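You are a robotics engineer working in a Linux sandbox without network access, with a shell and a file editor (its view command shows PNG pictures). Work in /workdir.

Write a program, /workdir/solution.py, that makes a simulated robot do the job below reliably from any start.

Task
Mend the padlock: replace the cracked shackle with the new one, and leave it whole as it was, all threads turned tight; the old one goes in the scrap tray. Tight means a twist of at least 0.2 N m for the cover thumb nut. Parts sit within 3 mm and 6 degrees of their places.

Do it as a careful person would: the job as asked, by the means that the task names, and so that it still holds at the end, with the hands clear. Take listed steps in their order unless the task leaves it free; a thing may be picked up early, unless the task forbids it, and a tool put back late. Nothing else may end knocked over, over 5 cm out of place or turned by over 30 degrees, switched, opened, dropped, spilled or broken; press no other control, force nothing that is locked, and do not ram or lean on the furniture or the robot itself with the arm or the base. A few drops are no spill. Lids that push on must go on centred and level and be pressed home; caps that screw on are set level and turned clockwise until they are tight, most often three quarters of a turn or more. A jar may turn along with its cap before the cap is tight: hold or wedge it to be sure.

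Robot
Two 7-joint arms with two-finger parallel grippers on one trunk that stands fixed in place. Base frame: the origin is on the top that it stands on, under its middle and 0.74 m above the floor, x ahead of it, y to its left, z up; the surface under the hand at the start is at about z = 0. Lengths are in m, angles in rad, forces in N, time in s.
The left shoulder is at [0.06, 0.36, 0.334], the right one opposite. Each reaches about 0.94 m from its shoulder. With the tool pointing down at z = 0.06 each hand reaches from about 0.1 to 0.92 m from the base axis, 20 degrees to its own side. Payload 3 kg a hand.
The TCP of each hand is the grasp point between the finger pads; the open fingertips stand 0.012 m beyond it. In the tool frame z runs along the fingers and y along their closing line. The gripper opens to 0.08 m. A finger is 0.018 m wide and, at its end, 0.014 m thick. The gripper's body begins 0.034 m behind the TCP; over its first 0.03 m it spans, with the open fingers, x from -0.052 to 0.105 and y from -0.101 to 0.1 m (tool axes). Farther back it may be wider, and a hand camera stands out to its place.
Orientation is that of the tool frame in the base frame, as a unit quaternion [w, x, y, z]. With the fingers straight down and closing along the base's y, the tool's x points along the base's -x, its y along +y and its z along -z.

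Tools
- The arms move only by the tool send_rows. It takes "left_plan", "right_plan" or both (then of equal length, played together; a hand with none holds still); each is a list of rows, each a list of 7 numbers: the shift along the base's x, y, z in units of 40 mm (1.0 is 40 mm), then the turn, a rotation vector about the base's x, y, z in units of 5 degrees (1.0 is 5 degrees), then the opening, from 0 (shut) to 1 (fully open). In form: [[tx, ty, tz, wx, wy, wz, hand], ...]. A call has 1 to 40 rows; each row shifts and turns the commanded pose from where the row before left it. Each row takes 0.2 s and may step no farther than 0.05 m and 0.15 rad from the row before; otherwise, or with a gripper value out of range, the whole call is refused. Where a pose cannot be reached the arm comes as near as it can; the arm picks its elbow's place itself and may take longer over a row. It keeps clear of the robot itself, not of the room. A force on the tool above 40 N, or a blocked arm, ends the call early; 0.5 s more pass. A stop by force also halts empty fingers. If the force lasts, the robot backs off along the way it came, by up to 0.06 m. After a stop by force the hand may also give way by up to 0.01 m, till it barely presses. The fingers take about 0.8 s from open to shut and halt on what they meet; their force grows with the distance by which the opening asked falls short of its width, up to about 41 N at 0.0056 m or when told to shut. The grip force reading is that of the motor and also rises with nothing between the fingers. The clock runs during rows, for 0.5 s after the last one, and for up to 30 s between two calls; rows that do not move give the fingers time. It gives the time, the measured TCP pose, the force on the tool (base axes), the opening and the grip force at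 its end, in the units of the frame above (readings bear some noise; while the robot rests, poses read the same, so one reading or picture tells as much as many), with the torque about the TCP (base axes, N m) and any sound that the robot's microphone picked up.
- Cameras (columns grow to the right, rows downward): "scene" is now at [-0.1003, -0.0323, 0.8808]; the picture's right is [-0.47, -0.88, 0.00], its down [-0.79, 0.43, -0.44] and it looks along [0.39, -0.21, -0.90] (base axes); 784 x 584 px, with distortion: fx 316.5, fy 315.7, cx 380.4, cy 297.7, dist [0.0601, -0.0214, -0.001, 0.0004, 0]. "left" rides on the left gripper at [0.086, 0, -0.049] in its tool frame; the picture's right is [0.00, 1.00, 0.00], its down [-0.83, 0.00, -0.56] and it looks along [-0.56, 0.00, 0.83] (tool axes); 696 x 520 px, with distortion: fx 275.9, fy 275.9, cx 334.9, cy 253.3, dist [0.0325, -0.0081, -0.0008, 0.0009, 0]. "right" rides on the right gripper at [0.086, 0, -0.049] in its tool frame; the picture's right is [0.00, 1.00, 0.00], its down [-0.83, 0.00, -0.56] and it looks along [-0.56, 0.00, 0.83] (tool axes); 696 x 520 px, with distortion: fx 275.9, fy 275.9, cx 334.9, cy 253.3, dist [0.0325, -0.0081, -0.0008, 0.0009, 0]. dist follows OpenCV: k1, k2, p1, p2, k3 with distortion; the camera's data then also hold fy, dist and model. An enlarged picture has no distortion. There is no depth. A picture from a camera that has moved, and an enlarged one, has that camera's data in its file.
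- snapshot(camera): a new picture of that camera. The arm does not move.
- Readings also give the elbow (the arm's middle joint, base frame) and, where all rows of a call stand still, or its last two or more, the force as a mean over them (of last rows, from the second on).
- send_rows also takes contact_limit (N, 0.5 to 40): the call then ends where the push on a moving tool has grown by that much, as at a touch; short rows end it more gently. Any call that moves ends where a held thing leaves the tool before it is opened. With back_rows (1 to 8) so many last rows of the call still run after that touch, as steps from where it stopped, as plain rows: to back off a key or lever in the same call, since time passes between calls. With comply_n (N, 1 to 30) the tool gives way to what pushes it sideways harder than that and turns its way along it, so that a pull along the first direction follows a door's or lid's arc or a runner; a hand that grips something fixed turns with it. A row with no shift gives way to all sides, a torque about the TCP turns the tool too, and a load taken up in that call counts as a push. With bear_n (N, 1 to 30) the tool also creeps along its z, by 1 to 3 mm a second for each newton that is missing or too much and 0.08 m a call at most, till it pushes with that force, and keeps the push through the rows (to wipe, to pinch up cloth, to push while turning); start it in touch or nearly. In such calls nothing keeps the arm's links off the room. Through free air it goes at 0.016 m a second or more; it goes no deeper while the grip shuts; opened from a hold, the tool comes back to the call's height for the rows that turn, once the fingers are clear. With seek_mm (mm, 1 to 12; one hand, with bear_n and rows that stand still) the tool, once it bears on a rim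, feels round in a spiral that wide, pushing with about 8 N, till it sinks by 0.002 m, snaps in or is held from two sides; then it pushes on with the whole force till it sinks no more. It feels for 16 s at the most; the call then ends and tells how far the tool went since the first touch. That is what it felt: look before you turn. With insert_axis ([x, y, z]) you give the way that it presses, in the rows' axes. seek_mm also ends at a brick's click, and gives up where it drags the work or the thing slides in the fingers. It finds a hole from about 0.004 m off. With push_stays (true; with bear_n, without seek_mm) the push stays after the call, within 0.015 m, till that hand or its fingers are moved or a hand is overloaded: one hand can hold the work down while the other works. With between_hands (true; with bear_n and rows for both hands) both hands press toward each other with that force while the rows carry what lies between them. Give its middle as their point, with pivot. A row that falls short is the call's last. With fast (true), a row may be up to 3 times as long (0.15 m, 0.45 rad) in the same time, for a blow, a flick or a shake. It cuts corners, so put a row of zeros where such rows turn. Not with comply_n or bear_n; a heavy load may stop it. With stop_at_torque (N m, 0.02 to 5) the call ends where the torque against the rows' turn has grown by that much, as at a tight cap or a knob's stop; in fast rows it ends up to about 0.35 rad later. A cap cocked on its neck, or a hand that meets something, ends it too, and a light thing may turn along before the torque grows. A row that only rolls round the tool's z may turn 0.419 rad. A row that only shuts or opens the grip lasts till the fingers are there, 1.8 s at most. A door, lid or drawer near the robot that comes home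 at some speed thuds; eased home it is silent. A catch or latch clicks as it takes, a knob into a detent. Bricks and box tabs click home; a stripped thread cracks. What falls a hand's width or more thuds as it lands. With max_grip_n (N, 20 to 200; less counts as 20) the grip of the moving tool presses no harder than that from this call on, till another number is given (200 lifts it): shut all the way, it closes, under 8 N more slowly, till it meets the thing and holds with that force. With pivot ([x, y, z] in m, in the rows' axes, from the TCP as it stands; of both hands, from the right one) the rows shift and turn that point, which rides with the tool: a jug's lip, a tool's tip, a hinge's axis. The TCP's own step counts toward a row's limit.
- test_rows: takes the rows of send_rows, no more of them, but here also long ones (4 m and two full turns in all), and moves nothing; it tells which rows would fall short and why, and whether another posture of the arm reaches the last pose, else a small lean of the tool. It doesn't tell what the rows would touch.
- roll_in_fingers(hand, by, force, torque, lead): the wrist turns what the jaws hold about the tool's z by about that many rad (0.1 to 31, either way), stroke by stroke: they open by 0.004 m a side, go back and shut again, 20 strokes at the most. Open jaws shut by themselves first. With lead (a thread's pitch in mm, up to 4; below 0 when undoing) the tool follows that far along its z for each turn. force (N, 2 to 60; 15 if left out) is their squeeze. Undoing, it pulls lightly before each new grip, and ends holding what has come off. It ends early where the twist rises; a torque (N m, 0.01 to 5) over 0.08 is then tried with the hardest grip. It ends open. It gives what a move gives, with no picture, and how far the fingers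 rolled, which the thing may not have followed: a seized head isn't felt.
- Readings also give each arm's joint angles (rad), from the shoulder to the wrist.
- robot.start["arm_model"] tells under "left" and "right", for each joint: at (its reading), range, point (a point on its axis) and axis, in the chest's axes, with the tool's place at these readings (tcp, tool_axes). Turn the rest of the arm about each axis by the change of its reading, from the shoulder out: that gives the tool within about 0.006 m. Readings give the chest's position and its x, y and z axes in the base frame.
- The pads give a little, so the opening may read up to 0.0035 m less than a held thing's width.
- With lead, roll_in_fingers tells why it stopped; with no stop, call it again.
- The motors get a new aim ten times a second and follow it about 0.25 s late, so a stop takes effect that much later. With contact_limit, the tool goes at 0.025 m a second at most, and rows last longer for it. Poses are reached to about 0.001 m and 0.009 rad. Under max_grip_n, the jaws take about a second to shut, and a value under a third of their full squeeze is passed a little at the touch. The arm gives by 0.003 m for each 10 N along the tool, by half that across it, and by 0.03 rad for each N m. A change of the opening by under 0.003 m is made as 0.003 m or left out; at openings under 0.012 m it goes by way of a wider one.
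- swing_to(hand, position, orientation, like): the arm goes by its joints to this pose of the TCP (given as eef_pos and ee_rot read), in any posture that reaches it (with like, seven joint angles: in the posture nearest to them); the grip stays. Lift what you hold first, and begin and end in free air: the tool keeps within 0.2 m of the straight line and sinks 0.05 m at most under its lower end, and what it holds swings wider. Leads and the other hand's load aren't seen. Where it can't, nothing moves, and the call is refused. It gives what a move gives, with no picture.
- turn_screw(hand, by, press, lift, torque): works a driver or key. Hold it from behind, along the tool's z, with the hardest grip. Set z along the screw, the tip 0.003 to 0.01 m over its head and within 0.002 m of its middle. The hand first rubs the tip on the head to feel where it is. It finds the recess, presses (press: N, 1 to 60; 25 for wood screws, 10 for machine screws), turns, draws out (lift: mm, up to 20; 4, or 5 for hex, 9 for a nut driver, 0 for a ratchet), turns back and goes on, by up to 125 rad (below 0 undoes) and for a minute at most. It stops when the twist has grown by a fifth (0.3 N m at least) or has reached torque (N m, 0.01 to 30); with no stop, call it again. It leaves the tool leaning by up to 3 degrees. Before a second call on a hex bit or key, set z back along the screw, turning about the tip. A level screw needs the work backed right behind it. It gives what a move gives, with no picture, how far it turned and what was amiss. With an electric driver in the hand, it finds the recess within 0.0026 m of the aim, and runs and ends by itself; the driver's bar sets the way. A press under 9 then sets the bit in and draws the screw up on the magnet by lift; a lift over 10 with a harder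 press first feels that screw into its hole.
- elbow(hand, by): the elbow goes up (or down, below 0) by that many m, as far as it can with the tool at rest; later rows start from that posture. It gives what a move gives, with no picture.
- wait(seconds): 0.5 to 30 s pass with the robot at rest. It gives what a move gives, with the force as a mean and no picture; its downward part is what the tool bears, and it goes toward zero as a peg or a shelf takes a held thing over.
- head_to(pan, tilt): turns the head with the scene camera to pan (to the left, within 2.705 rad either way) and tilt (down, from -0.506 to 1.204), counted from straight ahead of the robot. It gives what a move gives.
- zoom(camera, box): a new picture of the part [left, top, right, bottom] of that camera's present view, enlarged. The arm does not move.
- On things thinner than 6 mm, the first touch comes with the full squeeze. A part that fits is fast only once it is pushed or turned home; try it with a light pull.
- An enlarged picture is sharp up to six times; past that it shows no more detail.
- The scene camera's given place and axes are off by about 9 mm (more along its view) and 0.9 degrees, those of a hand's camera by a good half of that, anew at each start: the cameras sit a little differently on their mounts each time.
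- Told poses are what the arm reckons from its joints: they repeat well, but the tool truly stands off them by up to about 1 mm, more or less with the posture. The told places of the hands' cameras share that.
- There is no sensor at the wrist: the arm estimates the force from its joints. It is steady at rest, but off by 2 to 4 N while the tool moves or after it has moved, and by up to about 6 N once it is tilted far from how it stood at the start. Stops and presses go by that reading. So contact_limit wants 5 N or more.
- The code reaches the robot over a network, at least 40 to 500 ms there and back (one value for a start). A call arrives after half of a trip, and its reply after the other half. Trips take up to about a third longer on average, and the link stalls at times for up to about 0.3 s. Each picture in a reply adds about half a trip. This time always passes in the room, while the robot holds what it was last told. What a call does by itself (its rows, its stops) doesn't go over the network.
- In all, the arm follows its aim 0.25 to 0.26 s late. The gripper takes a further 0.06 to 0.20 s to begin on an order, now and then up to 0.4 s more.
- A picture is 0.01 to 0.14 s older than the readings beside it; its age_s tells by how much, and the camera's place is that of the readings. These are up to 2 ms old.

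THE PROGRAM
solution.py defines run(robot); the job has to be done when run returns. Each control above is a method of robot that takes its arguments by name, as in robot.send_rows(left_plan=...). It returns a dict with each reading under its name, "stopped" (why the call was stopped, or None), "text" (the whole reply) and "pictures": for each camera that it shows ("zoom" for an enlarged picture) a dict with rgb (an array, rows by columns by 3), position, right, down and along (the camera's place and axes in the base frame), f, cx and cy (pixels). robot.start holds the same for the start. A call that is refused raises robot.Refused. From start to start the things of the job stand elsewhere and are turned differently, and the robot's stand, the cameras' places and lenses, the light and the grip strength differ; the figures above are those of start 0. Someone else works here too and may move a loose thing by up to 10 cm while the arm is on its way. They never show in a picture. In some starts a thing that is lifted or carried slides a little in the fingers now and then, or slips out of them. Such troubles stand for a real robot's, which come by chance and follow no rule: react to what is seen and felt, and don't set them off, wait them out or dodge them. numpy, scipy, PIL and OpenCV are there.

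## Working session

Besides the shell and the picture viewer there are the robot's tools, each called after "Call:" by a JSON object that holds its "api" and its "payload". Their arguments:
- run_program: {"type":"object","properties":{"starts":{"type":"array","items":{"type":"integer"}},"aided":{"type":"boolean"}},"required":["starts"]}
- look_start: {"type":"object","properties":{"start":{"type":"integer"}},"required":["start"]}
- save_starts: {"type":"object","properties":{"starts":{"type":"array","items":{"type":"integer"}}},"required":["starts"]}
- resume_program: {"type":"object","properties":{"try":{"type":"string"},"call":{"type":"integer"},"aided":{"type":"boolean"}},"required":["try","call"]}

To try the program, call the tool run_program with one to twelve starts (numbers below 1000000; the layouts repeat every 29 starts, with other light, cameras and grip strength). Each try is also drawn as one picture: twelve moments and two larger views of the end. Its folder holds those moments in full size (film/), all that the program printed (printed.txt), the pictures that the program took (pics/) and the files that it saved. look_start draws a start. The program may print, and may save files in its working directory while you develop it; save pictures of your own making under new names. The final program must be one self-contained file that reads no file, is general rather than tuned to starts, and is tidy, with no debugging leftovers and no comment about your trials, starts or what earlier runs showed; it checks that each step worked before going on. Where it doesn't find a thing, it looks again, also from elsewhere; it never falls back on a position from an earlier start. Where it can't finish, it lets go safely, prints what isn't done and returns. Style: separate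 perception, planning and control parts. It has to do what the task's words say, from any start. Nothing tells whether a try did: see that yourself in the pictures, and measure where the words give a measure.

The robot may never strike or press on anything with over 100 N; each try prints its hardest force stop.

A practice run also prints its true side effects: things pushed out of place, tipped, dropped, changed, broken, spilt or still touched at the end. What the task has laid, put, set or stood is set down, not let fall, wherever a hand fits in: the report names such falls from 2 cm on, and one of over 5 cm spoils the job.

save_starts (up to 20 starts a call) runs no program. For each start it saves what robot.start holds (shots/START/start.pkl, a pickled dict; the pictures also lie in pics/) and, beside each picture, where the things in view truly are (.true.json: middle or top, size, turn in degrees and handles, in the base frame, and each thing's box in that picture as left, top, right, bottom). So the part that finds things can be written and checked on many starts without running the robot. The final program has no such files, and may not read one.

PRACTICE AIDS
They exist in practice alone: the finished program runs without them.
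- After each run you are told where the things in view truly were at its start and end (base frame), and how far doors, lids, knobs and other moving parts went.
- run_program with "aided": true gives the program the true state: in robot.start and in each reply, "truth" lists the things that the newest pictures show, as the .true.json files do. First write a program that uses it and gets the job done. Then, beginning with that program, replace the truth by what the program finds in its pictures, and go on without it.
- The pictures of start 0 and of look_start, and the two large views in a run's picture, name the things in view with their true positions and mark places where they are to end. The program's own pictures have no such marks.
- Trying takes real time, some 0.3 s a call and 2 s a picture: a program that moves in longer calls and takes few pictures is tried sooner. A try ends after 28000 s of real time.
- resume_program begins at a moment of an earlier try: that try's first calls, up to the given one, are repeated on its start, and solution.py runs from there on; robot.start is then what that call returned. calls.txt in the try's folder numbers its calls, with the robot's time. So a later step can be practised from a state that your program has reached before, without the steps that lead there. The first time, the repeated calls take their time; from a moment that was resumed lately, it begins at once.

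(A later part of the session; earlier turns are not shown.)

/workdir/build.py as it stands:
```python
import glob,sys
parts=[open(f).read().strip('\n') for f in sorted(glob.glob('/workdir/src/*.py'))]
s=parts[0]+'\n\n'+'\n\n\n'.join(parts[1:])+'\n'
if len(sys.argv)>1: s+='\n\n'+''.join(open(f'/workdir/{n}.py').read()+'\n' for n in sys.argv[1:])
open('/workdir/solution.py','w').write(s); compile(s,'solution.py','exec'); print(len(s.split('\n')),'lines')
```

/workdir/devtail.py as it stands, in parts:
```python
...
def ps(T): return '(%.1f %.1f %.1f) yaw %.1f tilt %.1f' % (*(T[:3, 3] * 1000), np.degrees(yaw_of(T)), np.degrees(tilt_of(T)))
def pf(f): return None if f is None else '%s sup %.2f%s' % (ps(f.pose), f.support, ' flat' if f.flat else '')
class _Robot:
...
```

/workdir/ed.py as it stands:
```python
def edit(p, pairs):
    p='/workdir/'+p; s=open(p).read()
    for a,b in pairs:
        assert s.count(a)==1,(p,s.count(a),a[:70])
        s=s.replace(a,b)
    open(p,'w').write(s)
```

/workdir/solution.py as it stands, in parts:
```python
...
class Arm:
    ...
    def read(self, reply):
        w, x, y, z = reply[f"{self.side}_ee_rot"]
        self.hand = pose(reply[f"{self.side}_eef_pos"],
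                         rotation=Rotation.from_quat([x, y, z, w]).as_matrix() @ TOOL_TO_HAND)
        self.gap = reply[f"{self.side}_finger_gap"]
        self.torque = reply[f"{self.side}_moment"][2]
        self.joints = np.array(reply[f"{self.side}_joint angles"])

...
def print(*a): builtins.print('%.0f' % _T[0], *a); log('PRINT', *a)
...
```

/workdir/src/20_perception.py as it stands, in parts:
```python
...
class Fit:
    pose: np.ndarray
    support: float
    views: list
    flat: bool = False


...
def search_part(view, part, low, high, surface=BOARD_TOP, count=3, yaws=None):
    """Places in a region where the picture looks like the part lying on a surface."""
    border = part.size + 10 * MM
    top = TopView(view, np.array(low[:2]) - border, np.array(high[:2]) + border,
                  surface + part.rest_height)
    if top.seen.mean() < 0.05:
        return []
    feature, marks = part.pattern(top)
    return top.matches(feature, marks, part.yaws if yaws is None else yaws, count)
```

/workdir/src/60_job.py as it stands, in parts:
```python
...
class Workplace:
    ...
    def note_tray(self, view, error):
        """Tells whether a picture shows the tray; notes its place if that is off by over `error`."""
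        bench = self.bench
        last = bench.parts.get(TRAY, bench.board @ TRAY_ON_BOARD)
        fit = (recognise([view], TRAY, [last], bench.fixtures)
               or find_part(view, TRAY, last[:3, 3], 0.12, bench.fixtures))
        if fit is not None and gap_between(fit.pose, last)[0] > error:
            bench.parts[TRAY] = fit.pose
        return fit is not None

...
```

```bash
cd /workdir; awk '$1>200' runs/025_start13/log.txt | grep -v "follow_part\|fit_leaning\|recognise" | cut -c1-170 | tail -75
```

```text
 251.5    . 168 r 2  (181.7 92.4 87.3) yaw 59.9 tilt 0.1 F [-0.2, -0.2, -1.3] Mz -0.03 gap 0.0798 0.0 q7 20  
 251.5    # 169 zoom {'camera': 'right', 'box': [211, 69, 469, 262]}
 251.5 examine thumb nut 1 views (158.7 52.1 24.0) yaw 59.9 tilt 0.0 sup 1.00 flat
 251.5 locate === thumb nut (158.7 52.1 24.0) yaw 59.9 tilt 0.0 sup 1.00 flat
 251.5 plan_grips thumb nut ['[0 0 0] w26 0.00 (158.7 52.1 26.5) yaw 59.9', '[0 0 0] w26 0.00 (158.7 52.1 26.5) yaw 44.9', '[0 0 0] w26 0.00 (158.7 52.1 26.5) yaw 74.9']
 252.9    . 171 r 3  (158.2 51.7 72.5) yaw 60.0 tilt 0.5 F [0.9, 0.8, -0.8] Mz 0.1 gap 0.0398 0.0 q7 21  
 252.9    # 172 zoom {'camera': 'right', 'box': [279, 239, 401, 330]}
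 252.9 examine thumb nut 2 views (159.0 52.6 21.6) yaw 59.9 tilt 0.9 sup 0.91
 254.0    . 173 r 1  (159.7 52.5 69.3) yaw 60.0 tilt 0.4 F [0.8, 0.1, 0.6] Mz 0.13 gap 0.0398 0.0 q7 22  
 254.7    . 174 r 1  (159.4 52.5 70.4) yaw 59.9 tilt 0.3 F [0.9, -0.6, -0.3] Mz 0.05 gap 0.0398 0.0 q7 23  
 255.5    . 175 r 1  (158.6 52.8 69.2) yaw 60.0 tilt 0.4 F [0.4, -0.2, 0.4] Mz 0.05 gap 0.0398 0.0 q7 23  
 257.8    . 176 r 9 {'contact_limit': 6} (158.7 52.7 36.2) yaw 60.0 tilt 0.4 F [0.8, -0.7, -0.4] Mz 0.21 gap 0.0398 0.0 q7 23  
 261.0    . 177 r 13 {'contact_limit': 6} (158.7 52.3 25.0) yaw 59.5 tilt 0.1 F [1.1, -0.5, 2.1] Mz 0.22 gap 0.0398 0.0 q7 24  
 261.0 sink True goal (159.0 52.6 24.1) yaw 59.9 off [-0.3 -0.3  0.9]
 262.5    . 178 r 2  (158.8 52.4 24.5) yaw 59.5 tilt 0.3 F [0.6, -0.8, 0.7] Mz 0.21 gap 0.0244 49.5 q7 25  
 262.5    # 179 zoom {'camera': 'right', 'box': [280, 327, 411, 425]}
 262.5       TRUTH cover thumb nut [0.159, 0.053, 0.018] 73.0 180
 262.5 review_load IN HAND True seen (-0.1 0.0 -2.9) yaw 0.0 tilt 0.4 | held (0.3 0.0 -2.9) yaw -0.0 tilt 0.9
 264.5    . 180 r 5 {'contact_limit': 12} (158.5 52.8 32.6) yaw 59.5 tilt 0.3 F [1.3, 0.9, -0.9] Mz 0.15 gap 0.0244 49.3 q7 25  
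 264.5    # 181 zoom {'camera': 'right', 'box': [280, 326, 411, 424]}
 264.5       TRUTH cover thumb nut [0.159, 0.053, 0.026] 73.0 180
 264.5 review_load IN HAND True seen (-0.1 0.0 -2.9) yaw 0.0 tilt 0.4 | held (0.3 0.0 -2.9) yaw -0.0 tilt 0.9
 264.5    # 182 zoom {'camera': 'right', 'box': [288, 333, 404, 420]}
 264.5 PRINT The thumb nut is upside down; turning it over.
 268.0    . 184 r 13  (195.6 -0.6 149.9) yaw 45.1 tilt 0.3 F [0.1, 0.5, -0.4] Mz 0.01 gap 0.0244 50.4 q7 22  
 274.1    . 187 r 27  (398.9 1.3 399.8) yaw -135.1 tilt 89.9 F [0.7, -1.2, -1.7] Mz 0.22 gap 0.0244 49.5 q7 -71  
 279.0    . 188 l 22  (398.4 96.6 399.6) yaw -0.1 tilt 89.9 F [0.4, -2.1, -3.6] Mz 0.0 gap 0.0364 0.1 q7 -44  
 280.4    . 189 l 4  (398.9 36.4 399.0) yaw -0.1 tilt 89.8 F [-0.2, -2.3, -1.6] Mz 0.2 gap 0.0364 0.1 q7 -47  
 281.1    . 190 l 1  (398.6 37.4 399.9) yaw -0.1 tilt 89.6 F [0.1, -2.7, -2.8] Mz 0.03 gap 0.0364 0.0 q7 -47  
 281.9    . 191 l 1  (398.9 36.6 399.9) yaw -0.1 tilt 89.8 F [-0.1, -1.4, -2.5] Mz 0.04 gap 0.0364 0.1 q7 -47  
 282.8    . 192 l 2  (398.7 16.5 398.8) yaw 0.2 tilt 89.8 F [0.1, -2.2, -2.4] Mz 0.01 gap 0.0364 0.0 q7 -47  
 283.6    . 193 l 1  (399.7 16.8 400.3) yaw -0.2 tilt 89.7 F [0.3, -2.5, -3.4] Mz 0.08 gap 0.0364 0.0 q7 -48  
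 284.3    . 194 l 1  (398.5 16.8 400.4) yaw -0.2 tilt 89.8 F [0.0, -2.8, -2.4] Mz 0.13 gap 0.0364 0.1 q7 -47  
 285.7    . 195 l 2  (398.5 16.9 400.4) yaw 0.2 tilt 89.8 F [-0.6, -2.3, 0.2] Mz 0.12 gap 0.0244 46.8 q7 -48  
 286.6    . 196 r 1  (399.2 0.7 399.4) yaw 0.0 tilt 90.0 F [0.6, -0.4, -1.5] Mz 0.23 gap 0.0364 0.1 q7 -71  
 292.6    . 197 r 27  (460.1 -479.0 320.0) yaw 0.3 tilt 0.1 F [0.6, 0.1, 0.0] Mz 0.11 gap 0.0364 0.2 q7 -2  
 292.6 resume_posture [ 0.41 -0.48 -0.66  2.49 -0.33  1.06 -0.03] [-0.05 -0.39 -0.23  2.5  -0.1   1.02 -0.21]
 298.5    . 198 l 27  (194.6 0.5 148.4) yaw -45.0 tilt 0.3 F [0.1, -0.1, 1.3] Mz 0.2 gap 0.0244 46.8 q7 18  
 298.5    # 199 zoom {'camera': 'left', 'box': [270, 333, 400, 431]}
 298.5       TRUTH cover thumb nut [0.195, 0.0, 0.139] -148.0 1
 298.5 review_load IN HAND True seen (-0.5 -0.1 -2.2) yaw -0.0 tilt 0.4 | held (0.0 0.0 -2.5) yaw 0.0 tilt 0.0
 301.8    . 201 l 12  (129.0 -84.0 65.7) yaw -118.2 tilt 0.1 F [0.8, -1.0, 0.9] Mz -0.21 gap 0.0244 46.9 q7 -16  
 301.8    # 202 zoom {'camera': 'left', 'box': [128, 0, 541, 308]}
 301.8       TRUTH cover thumb nut [0.129, -0.084, 0.056] 139.0 1
 301.8 measure_lock (158.7 -29.9 27.0) yaw 0.8 tilt 0.0
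 303.5    . 204 l 5  (148.3 -30.5 66.3) yaw -118.6 tilt 0.1 F [-0.8, -1.7, -0.6] Mz 0.03 gap 0.0244 46.4 q7 -21  
 303.5    # 205 zoom {'camera': 'left', 'box': [269, 333, 400, 431]}
 303.5       TRUTH cover thumb nut [0.148, -0.031, 0.057] 138.0 0
 303.5 review_load IN HAND True seen (-0.5 -0.1 -2.2) yaw -0.0 tilt 0.4 | held (0.0 0.0 -2.5) yaw 0.0 tilt 0.0
 304.4    . 206 l 1  (147.1 -30.6 66.0) yaw -118.2 tilt 0.1 F [0.1, -1.0, 0.2] Mz -0.03 gap 0.0244 46.7 q7 -20  
 305.2    . 207 l 1  (148.3 -29.6 65.8) yaw -118.2 tilt 0.1 F [-0.8, -1.8, 0.0] Mz -0.02 gap 0.0244 46.5 q7 -20  
 306.0    . 208 l 1  (147.0 -29.4 66.8) yaw -118.6 tilt 0.5 F [-0.5, -0.9, -0.1] Mz 0.0 gap 0.0244 46.4 q7 -20  
 308.6    . 209 l 13 {'contact_limit': 6} (148.4 -30.7 59.6) yaw -118.7 tilt 0.1 F [-1.1, -0.6, 0.7] Mz -0.03 gap 0.0244 46.4 q7 -19 stopped in row 10 (left hand): the fo
 309.7    . 210 l 6 {'contact_limit': 6} (148.3 -30.5 59.4) yaw -118.7 tilt 0.0 F [-0.7, -0.9, 0.5] Mz -0.01 gap 0.0244 46.6 q7 -19 stopped in row 3 (left hand): the forc
 309.7 sink False goal (147.7 -30.1 54.5) yaw -118.3 off [ 0.6 -0.4  4.9]
 310.7    . 211 l 2  (148.4 -30.3 63.1) yaw -118.2 tilt 0.0 F [-1.7, -0.6, -1.0] Mz -0.07 gap 0.0244 46.4 q7 -19  
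 310.7    # 212 zoom {'camera': 'left', 'box': [269, 333, 400, 431]}
 310.7       TRUTH cover thumb nut [0.148, -0.031, 0.054] 139.0 0
 310.7 review_load IN HAND True seen (-0.5 -0.1 -2.2) yaw -0.0 tilt 0.4 | held (0.0 0.0 -2.5) yaw 0.0 tilt 0.0
 312.6    . 213 l 9 {'contact_limit': 6} (147.8 -30.6 58.9) yaw -118.2 tilt 0.0 F [-0.5, -0.4, 0.0] Mz -0.11 gap 0.0244 46.9 q7 -18 stopped in row 6 (left hand): the forc
 314.1    . 214 l 5 {'contact_limit': 6} (147.7 -29.8 56.9) yaw -118.7 tilt 0.1 F [-0.2, -0.6, 0.2] Mz -0.11 gap 0.0244 46.3 q7 -18 stopped in row 5 (left hand): the forc
 314.1 sink True goal (148.6 -30.1 54.5) yaw -118.3 off [-0.9  0.3  2.4]
 315.1    . 215 l 1  (148.9 -31.0 56.8) yaw -118.7 tilt 0.0 F [-1.1, -0.7, 0.4] Mz -0.11 gap 0.0353 0.0 q7 -18  
 316.2    . 216 l 3  (148.6 -30.7 101.7) yaw -118.7 tilt 0.0 F [-0.5, -1.3, -1.4] Mz -0.02 gap 0.0353 0.1 q7 -32  
 316.2 fit_in True
 319.4    . 218 l 13  (147.6 -29.6 93.5) yaw 151.6 tilt 0.2 F [-0.7, -0.3, 0.3] Mz -0.06 gap 0.0801 0.1 q7 -111  
 319.4    # 219 zoom {'camera': 'left', 'box': [206, 170, 440, 344]}
 319.4       TRUTH padlock cover [0.158, -0.03, 0.031] -90.0 0
 319.4       TRUTH cover thumb nut [0.147, -0.03, 0.047] 138.0 0
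 325.1    . 221 l 25  (147.9 -29.6 93.9) yaw -28.4 tilt 0.3 F [-0.6, 0.3, -0.1] Mz -0.2 gap 0.0801 0.0 q7 56  
 325.1    # 222 zoom {'camera': 'left', 'box': [245, 214, 445, 363]}
 325.1 measure_lock (158.8 -30.1 27.0) yaw 0.2 tilt 0.0
 325.1 gauge_nut (147.7 -30.5 54.2) yaw -118.7 tilt 0.1 sup 1.00
 325.1 locate === thumb nut (147.7 -30.5 54.2) yaw -118.7 tilt 0.1 sup 1.00
 325.1 PRINT seated 0.006178975311976705
```

```bash
cd /workdir; awk '$1>228 && $1<262' runs/025_start14/log.txt | grep -v "follow_part\|fit_leaning\|recognise" | cut -c1-200 | head -40; echo; awk '$1>410 && $1<445' runs/025_start14/log.txt | grep -v "follow_part\|fit_leaning\|recognise" | cut -c1-230 | head -24; echo; awk '$1>305 && $1<345' runs/025_start18/log.txt | grep -v "follow_part\|fit_leaning\|recognise" | cut -c1-230 | head -24
```

```text
 232.7    . 150 r 24  (398.9 -94.0 399.8) yaw 135.0 tilt 89.9 F [1.2, -1.0, -1.6] Mz 0.04 gap 0.038 0.1 q7 -74  
 234.1    . 151 r 4  (398.5 -32.8 400.1) yaw 135.0 tilt 89.9 F [-0.2, 0.6, -1.3] Mz -0.03 gap 0.038 0.0 q7 -74  
 234.9    . 152 r 1  (398.4 -34.2 399.3) yaw 23.1 tilt 89.8 F [0.1, -1.2, 0.1] Mz 0.03 gap 0.038 0.1 q7 -74  
 235.7    . 153 r 1  (398.5 -33.2 399.1) yaw -123.7 tilt 89.7 F [0.8, -0.9, 0.7] Mz 0.1 gap 0.038 0.0 q7 -74  
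 236.7    . 154 r 2  (398.6 -14.3 399.2) yaw 135.2 tilt 89.9 F [-0.8, -2.0, -0.3] Mz -0.04 gap 0.038 0.1 q7 -74  
 237.4    . 155 r 1  (397.6 -13.4 400.3) yaw 135.0 tilt 89.9 F [1.4, -2.3, -1.6] Mz 0.15 gap 0.038 0.0 q7 -74  
 238.2    . 156 r 1  (398.7 -14.4 399.1) yaw -63.5 tilt 89.8 F [-0.5, -1.6, -0.8] Mz 0.04 gap 0.038 0.0 q7 -74  
 239.6    . 157 r 2  (399.0 -13.8 399.2) yaw -63.5 tilt 89.8 F [2.4, -2.1, -1.6] Mz 0.19 gap 0.0248 42.9 q7 -74  
 240.6    . 158 l 1  (399.3 -0.4 399.4) yaw -0.2 tilt 90.0 F [0.7, -2.1, 1.7] Mz -0.32 gap 0.0366 0.0 q7 12  
 246.2    . 159 l 25  (249.1 780.1 320.0) yaw 60.0 tilt 0.4 F [-0.1, 0.6, 0.6] Mz -0.03 gap 0.0366 0.1 q7 32  
 248.3    # 160 swing_to {'hand': 'left', 'position': [0.2491, 0.7801, 0.32], 'orientation': [0.0010000170004335123, -0.5000085002167561, 0.8660147223754217, -0.003000051001300537], 'like': [-0.541, -
 248.3       TRUTH cover thumb nut [0.399, -0.012, 0.399] 180.0 90
 248.3 resume_posture [-0.54 -0.29 -0.58  2.37 -0.18  1.03  0.04] [-0.54 -0.3  -0.58  2.37 -0.18  1.02  0.04]
 254.3    . 161 r 27  (195.3 0.3 149.6) yaw 44.9 tilt 0.1 F [-0.3, -2.6, -0.7] Mz -0.02 gap 0.0248 43.5 q7 22  
 254.3    # 162 zoom {'camera': 'right', 'box': [282, 326, 408, 419]}
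 254.3       TRUTH cover thumb nut [0.194, -0.001, 0.147] 119.0 180
 254.3 review_load IN HAND True seen (-3.3 -0.1 2.7) yaw 0.1 tilt 1.7 | held (-3.3 -0.1 2.7) yaw 0.1 tilt 1.7
 254.3 plan_places 26 ['(241.8 54.1 19.0) yaw 30.5', '(247.6 72.0 19.0) yaw 0.5', '(241.8 60.1 19.0) yaw -29.5']
 254.3 plan_places 0 []
 254.3    # 163 zoom {'camera': 'right', 'box': [279, 331, 414, 432]}
 254.3 review_load IN HAND True seen (-3.3 -0.1 2.7) yaw 0.1 tilt 1.7 | held (-3.3 -0.1 2.7) yaw 0.1 tilt 1.7
 254.3 plan_places 26 ['(241.8 54.1 19.0) yaw 30.5', '(247.6 72.0 19.0) yaw 0.5', '(241.8 60.1 19.0) yaw -29.5']
 254.3 plan_places 0 []
 254.3 PRINT Trying again: there is no place for the thumb nut.

 411.2    . 271 l 4  (399.4 34.2 400.0) yaw -0.2 tilt 89.9 F [-0.1, 0.1, 1.0] Mz -0.28 gap 0.0366 0.0 q7 -45  
 411.9    . 272 l 1  (400.5 35.7 400.0) yaw -0.1 tilt 89.8 F [0.2, -0.6, 1.4] Mz -0.17 gap 0.0366 0.0 q7 -46  
 412.7    . 273 l 1  (400.6 34.5 399.5) yaw -0.1 tilt 89.8 F [-0.6, 0.0, 2.2] Mz -0.03 gap 0.0366 0.0 q7 -46  
 413.7    . 274 l 2  (399.6 14.6 399.5) yaw 0.1 tilt 89.8 F [-0.8, -2.3, 0.2] Mz -0.19 gap 0.0366 0.1 q7 -46  
 414.5    . 275 l 1  (399.7 15.9 399.0) yaw 0.1 tilt 89.8 F [0.6, -1.9, 1.0] Mz -0.27 gap 0.0366 0.1 q7 -46  
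 415.3    . 276 l 1  (400.1 15.4 400.6) yaw 0.1 tilt 89.8 F [-0.6, -0.9, 2.3] Mz -0.4 gap 0.0366 0.2 q7 -46  
 416.7    . 277 l 2  (400.3 15.4 400.2) yaw 0.1 tilt 89.8 F [-0.6, -1.4, 2.5] Mz -0.29 gap 0.0248 40.4 q7 -46  
 417.7    . 278 r 1  (399.7 0.8 399.3) yaw -143.2 tilt 89.7 F [-0.1, -0.2, -2.2] Mz -0.19 gap 0.0366 0.1 q7 -84  
 423.6    . 279 r 27  (459.2 -481.0 319.7) yaw 0.0 tilt 0.2 F [1.4, -0.1, 0.0] Mz -0.16 gap 0.0366 0.0 q7 -7  
 423.6 resume_posture [ 0.19 -0.42 -0.46  2.5  -0.21  1.04 -0.13] [-0.12 -0.38 -0.17  2.5  -0.07  1.02 -0.24]
 428.1    . 280 l 27  (213.0 0.0 267.9) yaw -45.1 tilt 0.2 F [0.0, -0.4, 0.3] Mz 0.24 gap 0.0155 0.1 q7 6 stopped in row 20 (left hand): the held thing left the tool; the commanded pose is now the measured one ['heard: thud']
 428.1 PRINT Trying again: the thumb nut slipped out of the fingers.
 429.2    . 281 l 1  (213.0 0.0 267.8) yaw -45.1 tilt 0.0 F [0.0, -0.4, 0.1] Mz 0.22 gap 0.0254 0.0 q7 6  
 430.2    . 282 l 2  (213.0 0.0 267.8) yaw -45.1 tilt 0.0 F [0.0, -0.4, 0.1] Mz 0.22 gap 0.0254 0.0 q7 6  
 431.7    . 284 l 4  (195.1 0.7 150.2) yaw -45.0 tilt 0.1 F [0.8, 0.1, -0.1] Mz 0.06 gap 0.0799 0.0 q7 13  
 438.3    . 286 l 29  (249.6 780.5 319.5) yaw 60.1 tilt 0.4 F [0.5, 0.5, 0.6] Mz 0.0 gap 0.0799 0.1 q7 2  
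 438.3 resume_posture [-0.6  -0.28 -0.52  2.37 -0.17  1.02  0.04] [-0.54 -0.3  -0.58  2.37 -0.18  1.02  0.04]
 438.3    # 287 snapshot {'camera': 'scene'}
 438.3       TRUTH cover thumb nut [0.218, 0.073, 0.018] -55.0 0
 438.3 note_tray True (179.7 -201.6 35.0) yaw 0.5 tilt 0.0
 444.8    . 288 l 27  (194.7 -0.6 151.1) yaw -45.0 tilt 0.1 F [0.5, 0.1, 0.4] Mz 0.15 gap 0.0799 0.0 q7 13  

 305.8    . 196 l 22  (401.3 94.1 398.2) yaw 0.2 tilt 90.0 F [0.0, -1.2, -0.2] Mz -0.15 gap 0.0364 0.0 q7 -44  
 307.2    . 197 l 4  (400.8 34.5 398.6) yaw -0.2 tilt 90.0 F [0.3, 0.0, -0.2] Mz -0.25 gap 0.0364 0.0 q7 -47  
 308.1    . 198 l 1  (400.6 34.8 397.5) yaw -0.2 tilt 90.0 F [0.4, 0.3, -0.1] Mz -0.12 gap 0.0364 0.1 q7 -47  
 308.9    . 199 l 1  (400.8 33.7 398.6) yaw -0.2 tilt 90.0 F [0.1, -0.2, -0.6] Mz -0.2 gap 0.0364 0.1 q7 -47  
 310.0    . 200 l 2  (400.7 14.3 397.7) yaw 0.3 tilt 90.0 F [1.4, -1.4, 0.6] Mz -0.27 gap 0.0364 0.0 q7 -48  
 310.8    . 201 l 1  (400.7 14.6 398.7) yaw -0.2 tilt 90.0 F [0.9, -0.8, 0.1] Mz -0.25 gap 0.0364 0.1 q7 -48  
 311.6    . 202 l 1  (400.9 14.6 398.6) yaw 0.2 tilt 90.0 F [0.7, -1.4, -0.4] Mz -0.24 gap 0.0364 0.1 q7 -48  
 312.9    . 203 l 2  (400.9 14.7 398.7) yaw 0.2 tilt 89.8 F [0.8, -1.7, 0.4] Mz -0.22 gap 0.0245 45.0 q7 -48  
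 314.1    . 204 r 1  (400.6 0.5 398.5) yaw 0.0 tilt 90.0 F [-0.3, -1.3, -3.1] Mz -0.33 gap 0.036 0.0 q7 -80  
 320.2    . 205 r 27  (460.5 -480.2 320.7) yaw 0.5 tilt 0.4 F [0.0, 0.1, -0.5] Mz 0.05 gap 0.036 0.0 q7 -5  
 320.2 resume_posture [ 0.28 -0.45 -0.54  2.5  -0.26  1.04 -0.09] [-0.09 -0.39 -0.19  2.5  -0.09  1.02 -0.22]
 323.6    . 206 l 27  (223.9 0.2 321.7) yaw -44.1 tilt 2.0 F [0.2, -1.2, 1.0] Mz -0.13 gap 0.0156 0.0 q7 10 stopped in row 15 (left hand): the held thing left the tool; the commanded pose is now the measured one ['heard: thud']
 323.6 PRINT Trying again: the thumb nut slipped out of the fingers.
 324.6    . 207 l 1  (224.2 0.2 321.9) yaw -44.2 tilt 2.1 F [0.3, -1.5, 1.0] Mz -0.18 gap 0.0255 0.1 q7 10  
 325.7    . 208 l 2  (223.9 -0.2 321.9) yaw -44.2 tilt 0.3 F [-0.3, -0.9, 1.3] Mz -0.2 gap 0.0255 0.0 q7 11  
 327.5    . 210 l 5  (194.5 0.7 150.3) yaw -44.7 tilt 0.1 F [0.5, -2.3, 0.1] Mz -0.23 gap 0.0796 0.0 q7 18  
 334.1    . 212 l 29  (249.5 780.9 319.4) yaw 59.6 tilt 0.1 F [-0.6, -3.2, 0.0] Mz -0.28 gap 0.0796 0.1 q7 4  
 334.1 resume_posture [-0.41 -0.32 -0.7   2.37 -0.24  1.03  0.08] [-0.44 -0.31 -0.67  2.37 -0.22  1.03  0.08]
 334.1    # 213 snapshot {'camera': 'scene'}
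 334.1       TRUTH cover thumb nut [0.222, 0.069, 0.018] -80.0 0
 334.1 note_tray True (178.4 -201.8 35.0) yaw 0.2 tilt 0.0
 340.7    . 214 l 27  (194.4 -0.4 150.5) yaw -44.9 tilt 0.2 F [1.6, -2.2, 1.4] Mz -0.14 gap 0.0796 0.0 q7 18  
 342.1    . 216 l 3  (256.4 -31.3 96.7) yaw -44.9 tilt 0.1 F [-0.6, -2.5, 0.1] Mz -0.19 gap 0.0796 0.0 q7 29  
 342.1    # 217 zoom {'camera': 'left', 'box': [203, 72, 459, 263]}
```

```bash
cd /workdir; python3 build.py; python3 - <<'E'
import ast,re
s=open('solution.py').read(); t=ast.parse(s)
names=set()
for n in ast.walk(t):
    if isinstance(n,(ast.FunctionDef,ast.ClassDef)): names.add(n.name)
    if isinstance(n,ast.Name) and isinstance(n.ctx,ast.Store): names.add(n.id)
    if isinstance(n,ast.Attribute) and isinstance(n.ctx,ast.Store): names.add(n.attr)
    if isinstance(n,ast.arg): names.add(n.arg)
for n in sorted(names):
    if len(re.findall(r'\b'+n+r'\b',s))<2: print('unused',n)
for f in ast.walk(t):
    if isinstance(f,ast.FunctionDef):
        loads={n.id for n in ast.walk(f) if isinstance(n,ast.Name) and isinstance(n.ctx,ast.Load)}
        st={n.id for n in ast.walk(f) if isinstance(n,ast.Name) and isinstance(n.ctx,ast.Store)}|{a.arg for a in f.args.args}
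        u=st-loads-{'self','_','cls'}
        if u: print(f.name,u)
import collections
print(collections.Counter(len(l) for l in s.split('\n') if len(l)>100))
print(len(re.findall(r'\.flat\b',s)), re.findall(r'.*yaws=None.*',s))
E
grep -n "\.flat\b\|flat=" src/*.py
```

```text
2226 lines
unused __or__
unused run
unscrew {'part', 'fit'}
shade {'scale', 'colour'}
face_colour {'T', 'view'}
looks_right {'T', 'view'}
edges {'eye'}
shade {'scale'}
shade {'scale', 'colour'}
shade {'scale', 'colour'}
visible_angle {'facing', 'reach'}
shade {'colour'}
shade {'colour'}
Counter({101: 11, 102: 6, 104: 6, 105: 3, 106: 2, 103: 2, 108: 2, 107: 2, 109: 1})
0 ['def search_part(view, part, low, high, surface=BOARD_TOP, count=3, yaws=None):']
src/30_finding.py:129:            best = Fit(flat.pose, flat.support, views, flat=True)
src/60_job.py:164:                return Fit(seat, 1.0, views, flat=True)
src/60_job.py:168:                    return replace(fit, flat=True)
```

```bash
cd /workdir; python3 - <<'E'
from ed import edit
edit('src/20_perception.py',[('''    views: list
    flat: bool = False
''','''    views: list
'''),('count=3, yaws=None):','count=3):'),('part.yaws if yaws is None else yaws','part.yaws')])
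edit('src/30_finding.py',[('best = Fit(flat.pose, flat.support, views, flat=True)','best = flat')])
edit('src/60_job.py',[('Fit(seat, 1.0, views, flat=True)','Fit(seat, 1.0, views)'),('return replace(fit, flat=True)','return fit')])
edit('devtail.py',[("'%s sup %.2f%s' % (ps(f.pose), f.support, ' flat' if f.flat else '')","'%s sup %.2f' % (ps(f.pose), f.support)")])
E
grep -n "yaws=" src/*.py; python3 build.py devtail; python3 -c "
import runpy,os; os.chdir('/tmp'); g=runpy.run_path('/workdir/solution.py'); print('ok')"
```

```text
2296 lines
ok
```

Call:
{"api": "run_program", "payload": {"starts": [50,41,54,35,42,43,47,49,31,34,45,55]}}

```text
start 50: the program ran to its end; ended at 839 s after 578 calls; force stops 0; side effects: pressed on wallx- with the arm or base; picture: runs/026_start50/film.png
truly, at the start (base frame, m): new shackle middle [0.277, 0.111, 0.014], turned 1.0 degrees; padlock cover middle [0.158, -0.03, 0.031], turned -90.0 degrees; cover thumb nut middle [0.147, -0.03, 0.042], turned -90.0 degrees; cracked shackle middle [0.183, -0.03, 0.021], turned -90.0 degrees; mend scrap top [0.178, -0.202, 0.015], turned -90.0 degrees; padlock leaflet middle [0.458, -0.009, 0.133], turned -81.0 degrees
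truly, at the end (base frame, m): new shackle middle [0.183, -0.03, 0.021], turned -90.0 degrees; padlock cover middle [0.158, -0.031, 0.031], turned -91.0 degrees; cover thumb nut middle [0.147, -0.03, 0.041], turned -91.0 degrees; cracked shackle middle [0.179, -0.205, 0.02], turned -179.0 degrees; mend scrap top [0.178, -0.202, 0.015], turned -90.0 degrees; padlock leaflet middle [0.458, -0.009, 0.133], turned -81.0 degrees; scrap tray middle [0.178, -0.202, 0.023], turned -90.0 degrees
437 Trying again: the new shackle slipped out of the fingers.
602 Trying again: the thumb nut is no longer where it was.
816 The thumb nut is down and bore 0.26 N m.
838 Stopping: the right arm does not get out of the way.
839 Not done: see that the cracked shackle is still in the tray; take the hands away.

start 41: the program ran to its end; ended at 592 s after 447 calls; force stops 0; side effects: none; picture: runs/026_start41/film.png
truly, at the start (base frame, m): new shackle middle [0.215, 0.114, 0.02], turned 150.0 degrees; padlock cover middle [0.158, -0.03, 0.031], turned -90.0 degrees; cover thumb nut middle [0.147, -0.03, 0.042], turned -90.0 degrees; cracked shackle middle [0.183, -0.03, 0.021], turned -90.0 degrees; mend scrap top [0.178, -0.202, 0.015], turned -90.0 degrees; padlock leaflet middle [0.436, -0.101, 0.133], turned -93.0 degrees; scrap tray middle [0.178, -0.202, 0.023], turned -90.0 degrees; padlock repair board middle [0.18, -0.03, 0.01], turned -90.0 degrees; padlock case middle [0.158, -0.03, 0.028], turned -90.0 degrees
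truly, at the end (base frame, m): new shackle middle [0.184, -0.03, 0.021], turned -90.0 degrees; padlock cover middle [0.158, -0.031, 0.031], turned -91.0 degrees; cover thumb nut middle [0.147, -0.03, 0.041], turned -39.0 degrees; cracked shackle middle [0.179, -0.204, 0.02], turned 180.0 degrees; mend scrap top [0.178, -0.202, 0.015], turned -90.0 degrees
562 The thumb nut is down and bore 0.27 N m.
592 The padlock is mended.

start 54: the program ran to its end; ended at 813 s after 463 calls; force stops 0; side effects: none; picture: runs/026_start54/film.png
truly, at the start (base frame, m): new shackle middle [0.212, 0.194, 0.016], turned -37.0 degrees; padlock cover middle [0.158, -0.03, 0.031], turned -90.0 degrees; cover thumb nut middle [0.147, -0.03, 0.042], turned -90.0 degrees; cracked shackle middle [0.183, -0.03, 0.021], turned -90.0 degrees; mend scrap top [0.178, -0.202, 0.015], turned -90.0 degrees; padlock leaflet middle [0.409, -0.021, 0.133], turned -92.0 degrees
truly, at the end (base frame, m): new shackle middle [0.183, -0.03, 0.021], turned -90.0 degrees; padlock cover middle [0.157, -0.03, 0.031], turned -92.0 degrees; cover thumb nut middle [0.147, -0.03, 0.041], turned -18.0 degrees; cracked shackle middle [0.178, -0.203, 0.02], turned -180.0 degrees; mend scrap top [0.178, -0.202, 0.015], turned -90.0 degrees
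774 The thumb nut is down and bore 0.37 N m.
812 The padlock is mended.

start 35: the program ran to its end; ended at 698 s after 509 calls; force stops 0; side effects: none; picture: runs/026_start35/film.png
truly, at the start (base frame, m): new shackle middle [0.159, 0.149, 0.02], turned -144.0 degrees; padlock cover middle [0.158, -0.03, 0.031], turned -90.0 degrees; cover thumb nut middle [0.147, -0.03, 0.042], turned -90.0 degrees; cracked shackle middle [0.183, -0.03, 0.021], turned -90.0 degrees; mend scrap top [0.178, -0.202, 0.015], turned -90.0 degrees; padlock leaflet middle [0.464, -0.009, 0.133], turned -74.0 degrees
truly, at the end (base frame, m): new shackle middle [0.184, -0.03, 0.021], turned -90.0 degrees; padlock cover middle [0.159, -0.031, 0.031], turned -91.0 degrees; cover thumb nut middle [0.148, -0.03, 0.041], turned -54.0 degrees; cracked shackle middle [0.179, -0.204, 0.02], turned -180.0 degrees; mend scrap top [0.178, -0.202, 0.015], turned -90.0 degrees
218 Trying again: the thumb nut slipped out of the fingers.
263 Trying again: the cover slipped out of the fingers.
663 The thumb nut is down and bore 0.36 N m.
698 The padlock is mended.

start 42: the program ran to its end; ended at 658 s after 453 calls; force stops 0; side effects: none; picture: runs/026_start42/film.png
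truly, at the start (base frame, m): new shackle middle [0.257, 0.2, 0.016], turned 99.0 degrees; padlock cover middle [0.158, -0.03, 0.031], turned -90.0 degrees; cover thumb nut middle [0.147, -0.03, 0.042], turned -90.0 degrees; cracked shackle middle [0.183, -0.03, 0.021], turned -90.0 degrees; mend scrap top [0.178, -0.202, 0.015], turned -90.0 degrees; padlock leaflet middle [0.439, -0.089, 0.133], turned -92.0 degrees
truly, at the end (base frame, m): new shackle middle [0.183, -0.03, 0.021], turned -90.0 degrees; padlock cover middle [0.158, -0.03, 0.031], turned -91.0 degrees; cover thumb nut middle [0.147, -0.03, 0.041], turned -123.0 degrees; cracked shackle middle [0.179, -0.204, 0.02], turned 180.0 degrees; mend scrap top [0.178, -0.202, 0.015], turned -90.0 degrees
621 The thumb nut is down and bore 0.36 N m.
658 The padlock is mended.

start 43: the program ran to its end; ended at 655 s after 485 calls; force stops 0; side effects: none; picture: runs/026_start43/film.png
truly, at the start (base frame, m): new shackle middle [0.107, 0.145, 0.016], turned 142.0 degrees; padlock cover middle [0.158, -0.03, 0.031], turned -90.0 degrees; cover thumb nut middle [0.147, -0.03, 0.042], turned -90.0 degrees; cracked shackle middle [0.183, -0.03, 0.021], turned -90.0 degrees; mend scrap top [0.178, -0.202, 0.015], turned -90.0 degrees; padlock leaflet middle [0.43, -0.011, 0.133], turned -97.0 degrees; scrap tray middle [0.178, -0.202, 0.023], turned -90.0 degrees
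truly, at the end (base frame, m): new shackle middle [0.183, -0.03, 0.021], turned -90.0 degrees; padlock cover middle [0.158, -0.031, 0.031], turned -91.0 degrees; cover thumb nut middle [0.147, -0.03, 0.041], turned -45.0 degrees; cracked shackle middle [0.179, -0.204, 0.02], turned 179.0 degrees; mend scrap top [0.178, -0.202, 0.015], turned -90.0 degrees
334 Trying again: the new shackle slipped out of the fingers.
624 The thumb nut is down and bore 0.28 N m.
655 The padlock is mended.

start 47: the program ran to its end; ended at 917 s after 616 calls; force stops 0; side effects: none; picture: runs/026_start47/film.png
truly, at the start (base frame, m): new shackle middle [0.101, 0.121, 0.016], turned -61.0 degrees; padlock cover middle [0.158, -0.03, 0.031], turned -90.0 degrees; cover thumb nut middle [0.147, -0.03, 0.042], turned -90.0 degrees; cracked shackle middle [0.183, -0.03, 0.021], turned -90.0 degrees; mend scrap top [0.178, -0.202, 0.015], turned -90.0 degrees; padlock leaflet middle [0.452, 0.013, 0.133], turned -103.0 degrees
truly, at the end (base frame, m): new shackle middle [0.183, -0.03, 0.021], turned -89.0 degrees; padlock cover middle [0.158, -0.031, 0.031], turned -91.0 degrees; cover thumb nut middle [0.147, -0.03, 0.041], turned 76.0 degrees; cracked shackle middle [0.177, -0.204, 0.02], turned -180.0 degrees; mend scrap top [0.178, -0.202, 0.015], turned -90.0 degrees
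462 Trying again: the thumb nut slipped out of the fingers.
500 Trying again: the thumb nut slipped out of the fingers.
881 The thumb nut is down and bore 0.27 N m.
917 The padlock is mended.

start 49: the program ran to its end; ended at 74 s after 72 calls; force stops 0; side effects: none; picture: runs/026_start49/film.png
truly, at the start (base frame, m): new shackle middle [0.176, 0.202, 0.016], turned -141.0 degrees; padlock cover middle [0.158, -0.03, 0.031], turned -90.0 degrees; cover thumb nut middle [0.147, -0.03, 0.042], turned -90.0 degrees; cracked shackle middle [0.183, -0.03, 0.021], turned -90.0 degrees; mend scrap top [0.178, -0.202, 0.015], turned -90.0 degrees; padlock leaflet middle [0.436, 0.073, 0.133], turned -80.0 degrees
truly, at the end (base frame, m): new shackle middle [0.176, 0.202, 0.016], turned -141.0 degrees; padlock cover middle [0.158, -0.03, 0.031], turned -90.0 degrees; cover thumb nut middle [0.147, -0.03, 0.042], turned -90.0 degrees; cracked shackle middle [0.183, -0.03, 0.021], turned -90.0 degrees; mend scrap top [0.178, -0.202, 0.015], turned -90.0 degrees; padlock case middle [0.158, -0.03, 0.028], turned -90.0 degrees; padlock repair board middle [0.18, -0.03, 0.01], turned -90.0 degrees; padlock leaflet middle [0.436, 0.073, 0.133], turned -80.0 degrees; scrap tray middle [0.178, -0.202, 0.023], turned -90.0 degrees
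71 Stopping: the right arm does not get out of the way.
74 Not done: find the lock and the new shackle; take the thumb nut off; take the cover off; put the cracked shackle in the scrap tray; put the new shackle in; put the cover on; screw the thumb nut on tight; see that the cracked shackle is still in the tray; take the hands away.

start 31: the program ran to its end; ended at 762 s after 612 calls; force stops 0; side effects: none; picture: runs/026_start31/film.png
truly, at the start (base frame, m): new shackle middle [0.099, 0.174, 0.016], turned -141.0 degrees; padlock cover middle [0.158, -0.03, 0.031], turned -90.0 degrees; cover thumb nut middle [0.147, -0.03, 0.042], turned -90.0 degrees; cracked shackle middle [0.183, -0.03, 0.021], turned -90.0 degrees; mend scrap top [0.178, -0.202, 0.015], turned -90.0 degrees; padlock leaflet middle [0.456, -0.031, 0.133], turned -85.0 degrees
truly, at the end (base frame, m): new shackle middle [0.183, -0.03, 0.021], turned -90.0 degrees; padlock cover middle [0.158, -0.031, 0.031], turned -92.0 degrees; cover thumb nut middle [0.147, -0.03, 0.041], turned -78.0 degrees; cracked shackle middle [0.179, -0.205, 0.02], turned 179.0 degrees; mend scrap top [0.178, -0.202, 0.015], turned -90.0 degrees
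727 The thumb nut is down and bore 0.34 N m.
762 The padlock is mended.

start 34: the program ran to its end; ended at 700 s after 490 calls; force stops 0; side effects: none; picture: runs/026_start34/film.png
truly, at the start (base frame, m): new shackle middle [0.19, 0.12, 0.024], turned -46.0 degrees; padlock cover middle [0.158, -0.03, 0.031], turned -90.0 degrees; cover thumb nut middle [0.147, -0.03, 0.042], turned -90.0 degrees; cracked shackle middle [0.183, -0.03, 0.021], turned -90.0 degrees; mend scrap top [0.178, -0.202, 0.015], turned -90.0 degrees; padlock leaflet middle [0.445, 0.052, 0.133], turned -92.0 degrees; scrap tray middle [0.178, -0.202, 0.023], turned -90.0 degrees
truly, at the end (base frame, m): new shackle middle [0.183, -0.03, 0.021], turned -90.0 degrees; padlock cover middle [0.158, -0.031, 0.031], turned -91.0 degrees; cover thumb nut middle [0.147, -0.03, 0.041], turned -38.0 degrees; cracked shackle middle [0.18, -0.205, 0.02], turned 180.0 degrees; mend scrap top [0.178, -0.202, 0.015], turned -90.0 degrees
268 Trying again: the cover slipped out of the fingers.
670 The thumb nut is down and bore 0.28 N m.
700 The padlock is mended.

start 45: the program ran to its end; ended at 687 s after 538 calls; force stops 0; side effects: none; picture: runs/026_start45/film.png
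truly, at the start (base frame, m): new shackle middle [0.26, 0.125, 0.016], turned 1.0 degrees; padlock cover middle [0.158, -0.03, 0.031], turned -90.0 degrees; cover thumb nut middle [0.147, -0.03, 0.042], turned -90.0 degrees; cracked shackle middle [0.183, -0.03, 0.021], turned -90.0 degrees; mend scrap top [0.178, -0.202, 0.015], turned -90.0 degrees; padlock leaflet middle [0.442, 0.095, 0.133], turned -99.0 degrees; scrap tray middle [0.178, -0.202, 0.023], turned -90.0 degrees
truly, at the end (base frame, m): new shackle middle [0.183, -0.03, 0.021], turned -90.0 degrees; padlock cover middle [0.158, -0.03, 0.031], turned -91.0 degrees; cover thumb nut middle [0.147, -0.03, 0.041], turned -10.0 degrees; cracked shackle middle [0.18, -0.204, 0.02], turned 179.0 degrees; mend scrap top [0.178, -0.202, 0.015], turned -90.0 degrees
660 The thumb nut is down and bore 0.33 N m.
687 The padlock is mended.

start 55: the program ran to its end; ended at 858 s after 593 calls; force stops 0; side effects: none; picture: runs/026_start55/film.png
truly, at the start (base frame, m): new shackle middle [0.093, 0.142, 0.016], turned -43.0 degrees; padlock cover middle [0.158, -0.03, 0.031], turned -90.0 degrees; cover thumb nut middle [0.147, -0.03, 0.042], turned -90.0 degrees; cracked shackle middle [0.183, -0.03, 0.021], turned -90.0 degrees; mend scrap top [0.178, -0.202, 0.015], turned -90.0 degrees; padlock leaflet middle [0.424, -0.126, 0.133], turned -88.0 degrees
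truly, at the end (base frame, m): new shackle middle [0.183, -0.03, 0.021], turned -90.0 degrees; padlock cover middle [0.159, -0.03, 0.031], turned -91.0 degrees; cover thumb nut middle [0.147, -0.03, 0.041], turned -67.0 degrees; cracked shackle middle [0.177, -0.205, 0.02], turned 179.0 degrees; mend scrap top [0.178, -0.202, 0.015], turned -90.0 degrees; padlock leaflet middle [0.424, -0.126, 0.133], turned -88.0 degrees
844 The thumb nut is down and bore 0.34 N m.
858 The padlock is mended.
```

```bash
cd /workdir; awk '$1>35' runs/026_start49/log.txt | grep -v "follow_part\|fit_leaning\|recognise" | cut -c1-240 | tail -48
```

```text
  49.4    # 31 snapshot {'camera': 'scene'}
  49.4 note_tray True (179.6 -201.6 35.0) yaw 0.6 tilt 0.0
  49.4    # 32 zoom {'camera': 'scene', 'box': [248, 253, 425, 385]}
  49.4 search_part new shackle ['0.83 (183.5 189.5 20.0) yaw -50.0', '0.61 (157.5 221.5 20.0) yaw 130.0', '0.51 (175.5 199.5 20.0) yaw -50.0', '0.47 (159.5 209.5 20.0) yaw 135.0']
  49.4    # 33 zoom {'camera': 'scene', 'box': [351, 253, 528, 385]}
  49.4 search_part new shackle ['0.36 (201.2 -34.5 20.0) yaw 0.0', '0.32 (245.2 -43.5 20.0) yaw -90.0', '0.31 (245.2 -65.5 20.0) yaw -85.0', '0.30 (196.2 -53.5 20.0) yaw -90.0']
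  56.7    . 34 r 20  (194.9 0.8 150.1) yaw 44.9 tilt 0.1 F [0.9, -0.7, 2.3] Mz 0.17 gap 0.08 0.0 q7 23  
  56.7    ? 35 right hand would fall short: row 3 (row 3: the arm would meet the robot's body; short by 0.023 m and 0.0 rad; no clear posture reaches the last pose f
  56.7    ? 36 right hand would fall short: row 4 (row 4: the arm would meet the robot's body; short by 0.022 m and 0.0 rad; no clear posture reaches the last pose f
  56.7    ? 37 right hand would fall short: row 3 (row 3: the arm would meet the robot's body; short by 0.023 m and 0.0 rad; no clear posture reaches the last pose f
  56.7    ? 38 right hand would fall short: row 4 (row 4: the arm would meet the robot's body; short by 0.022 m and 0.0 rad; no clear posture reaches the last pose f
  56.7    ? 39 right hand would fall short: row 3 (row 3: the arm would meet the robot's body; short by 0.018 m and 0.0 rad; no clear posture reaches the last pose f
  56.7    ? 40 right hand would fall short: row 4 (row 4: the arm would meet the robot's body; short by 0.017 m and 0.0 rad; no clear posture reaches the last pose f
  56.7    ? 41 right hand would fall short: row 3 (row 3: the arm would meet the robot's body; short by 0.018 m and 0.0 rad; no clear posture reaches the last pose f
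  56.7    ? 42 right hand would fall short: row 4 (row 4: the arm would meet the robot's body; short by 0.016 m and 0.0 rad; no clear posture reaches the last pose f
  56.7    ? 43 right hand would fall short: row 3 (row 3: the arm would meet the other arm; short by 0.032 m and 0.07 rad; no clear posture reaches the last pose fro
  56.7    ? 44 right hand would fall short: row 4 (row 4: the arm would meet the robot's body; short by 0.027 m and 0.0 rad; no clear posture reaches the last pose f
  56.7    ? 45 right hand would fall short: row 3, 4 (row 3: the arm would meet the robot's body; short by 0.05 m and 0.0 rad; no clear posture reaches the last pose
  56.7    ? 46 right hand would fall short: row 5 (row 5: the arm would meet the robot's body; short by 0.027 m and 0.0 rad; no clear posture reaches the last pose f
  62.3    . 48 r 6  (175.6 212.1 90.4) yaw 75.0 tilt 0.2 F [1.0, -2.0, -0.2] Mz -0.07 gap 0.08 0.1 q7 11  
  62.3    # 49 zoom {'camera': 'right', 'box': [149, 74, 517, 349]}
  62.3 examine new shackle 1 views (186.1 189.2 16.0) yaw -50.6 tilt 0.0 sup 0.95
  62.3 locate === new shackle (186.1 189.2 16.0) yaw -50.6 tilt 0.0 sup 0.95
  62.3    ? 50 right hand would fall short: row 1 (row 1: the arm would meet the other arm; short by 0.058 m and 0.0 rad; another posture of the arm reaches the last
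  62.3    ? 51 right hand would fall short: row 1, 2 (row 1: the arm would meet the other arm; short by 0.058 m and 0.0 rad; another posture of the arm reaches the l
  62.3    ? 52 right hand would fall short: row 1 (row 1: the arm would meet the other arm; short by 0.058 m and 0.0 rad; another posture of the arm reaches the last
  62.3    ? 53 right hand would fall short: row 1 (row 1: the arm would meet the other arm; short by 0.058 m and 0.0 rad; another posture of the arm reaches the last
  62.3    ? 54 right hand would fall short: row 1, 2, 3, 4 (row 1: the arm would meet the other arm; short by 0.075 m and 0.0 rad; another posture of the arm reaches
  62.3    ? 55 right hand would fall short: row 1, 2, 3, 4 (row 1: the arm would meet the other arm; short by 0.075 m and 0.0 rad; another posture of the arm reaches
  65.5    # 56 elbow {'hand': 'right', 'by': 0.15}
  65.5    ? 57 right hand would fall short: row 1 (row 1: the arm would meet the other arm; short by 0.058 m and 0.0 rad; another posture of the arm reaches the last
  65.5    ? 58 right hand would fall short: row 1, 2 (row 1: the arm would meet the other arm; short by 0.058 m and 0.0 rad; another posture of the arm reaches the l
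  65.5    ? 59 right hand would fall short: row 1 (row 1: the arm would meet the other arm; short by 0.058 m and 0.0 rad; another posture of the arm reaches the last
  65.5    ? 60 right hand would fall short: row 1 (row 1: the arm would meet the other arm; short by 0.058 m and 0.0 rad; another posture of the arm reaches the last
  65.5    ? 61 right hand would fall short: row 1, 2, 3, 4, 5 (row 1: the arm would meet the other arm; short by 0.075 m and 0.0 rad; another posture of the arm reac
  65.5    ? 62 right hand would fall short: row 1, 2, 3, 4 (row 1: the arm would meet the other arm; short by 0.075 m and 0.0 rad; another posture of the arm reaches
  68.3    # 63 elbow {'hand': 'right', 'by': 0.15}
  68.3    ? 64 right hand would fall short: row 1 (row 1: the arm would meet the other arm; short by 0.058 m and 0.0 rad; another posture of the arm reaches the last
  68.3    ? 65 right hand would fall short: row 1, 2 (row 1: the arm would meet the other arm; short by 0.058 m and 0.0 rad; another posture of the arm reaches the l
  68.3    ? 66 right hand would fall short: row 1 (row 1: the arm would meet the other arm; short by 0.058 m and 0.0 rad; another posture of the arm reaches the last
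  68.3    ? 67 right hand would fall short: row 1 (row 1: the arm would meet the other arm; short by 0.058 m and 0.0 rad; another posture of the arm reaches the last
  68.3    ? 68 right hand would fall short: row 1, 2, 3, 4, 5 (row 1: the arm would meet the other arm; short by 0.075 m and 0.0 rad; another posture of the arm reac
  68.3    ? 69 right hand would fall short: row 1, 2, 3, 4 (row 1: the arm would meet the other arm; short by 0.075 m and 0.0 rad; another posture of the arm reaches
  71.1    # 70 elbow {'hand': 'right', 'by': 0.15}
  71.1 PRINT Stopping: the right arm does not get out of the way.
  72.1    . 71 r 1  (175.7 212.2 90.5) yaw 75.0 tilt 0.1 F [1.0, -2.2, -0.3] Mz -0.06 gap 0.08 0.0 q7 11  
  73.7    . 72 r 2  (175.7 212.1 90.6) yaw 75.0 tilt 0.1 F [0.7, -1.8, -0.1] Mz -0.04 gap 0.08 0.1 q7 5  
  73.7 PRINT Not done: find the lock and the new shackle; take the thumb nut off; take the cover off; put the cracked shackle in the scrap tray; put the new shackle in; put the cover on; screw the thumb nut on tight; see that the cracked sh
```

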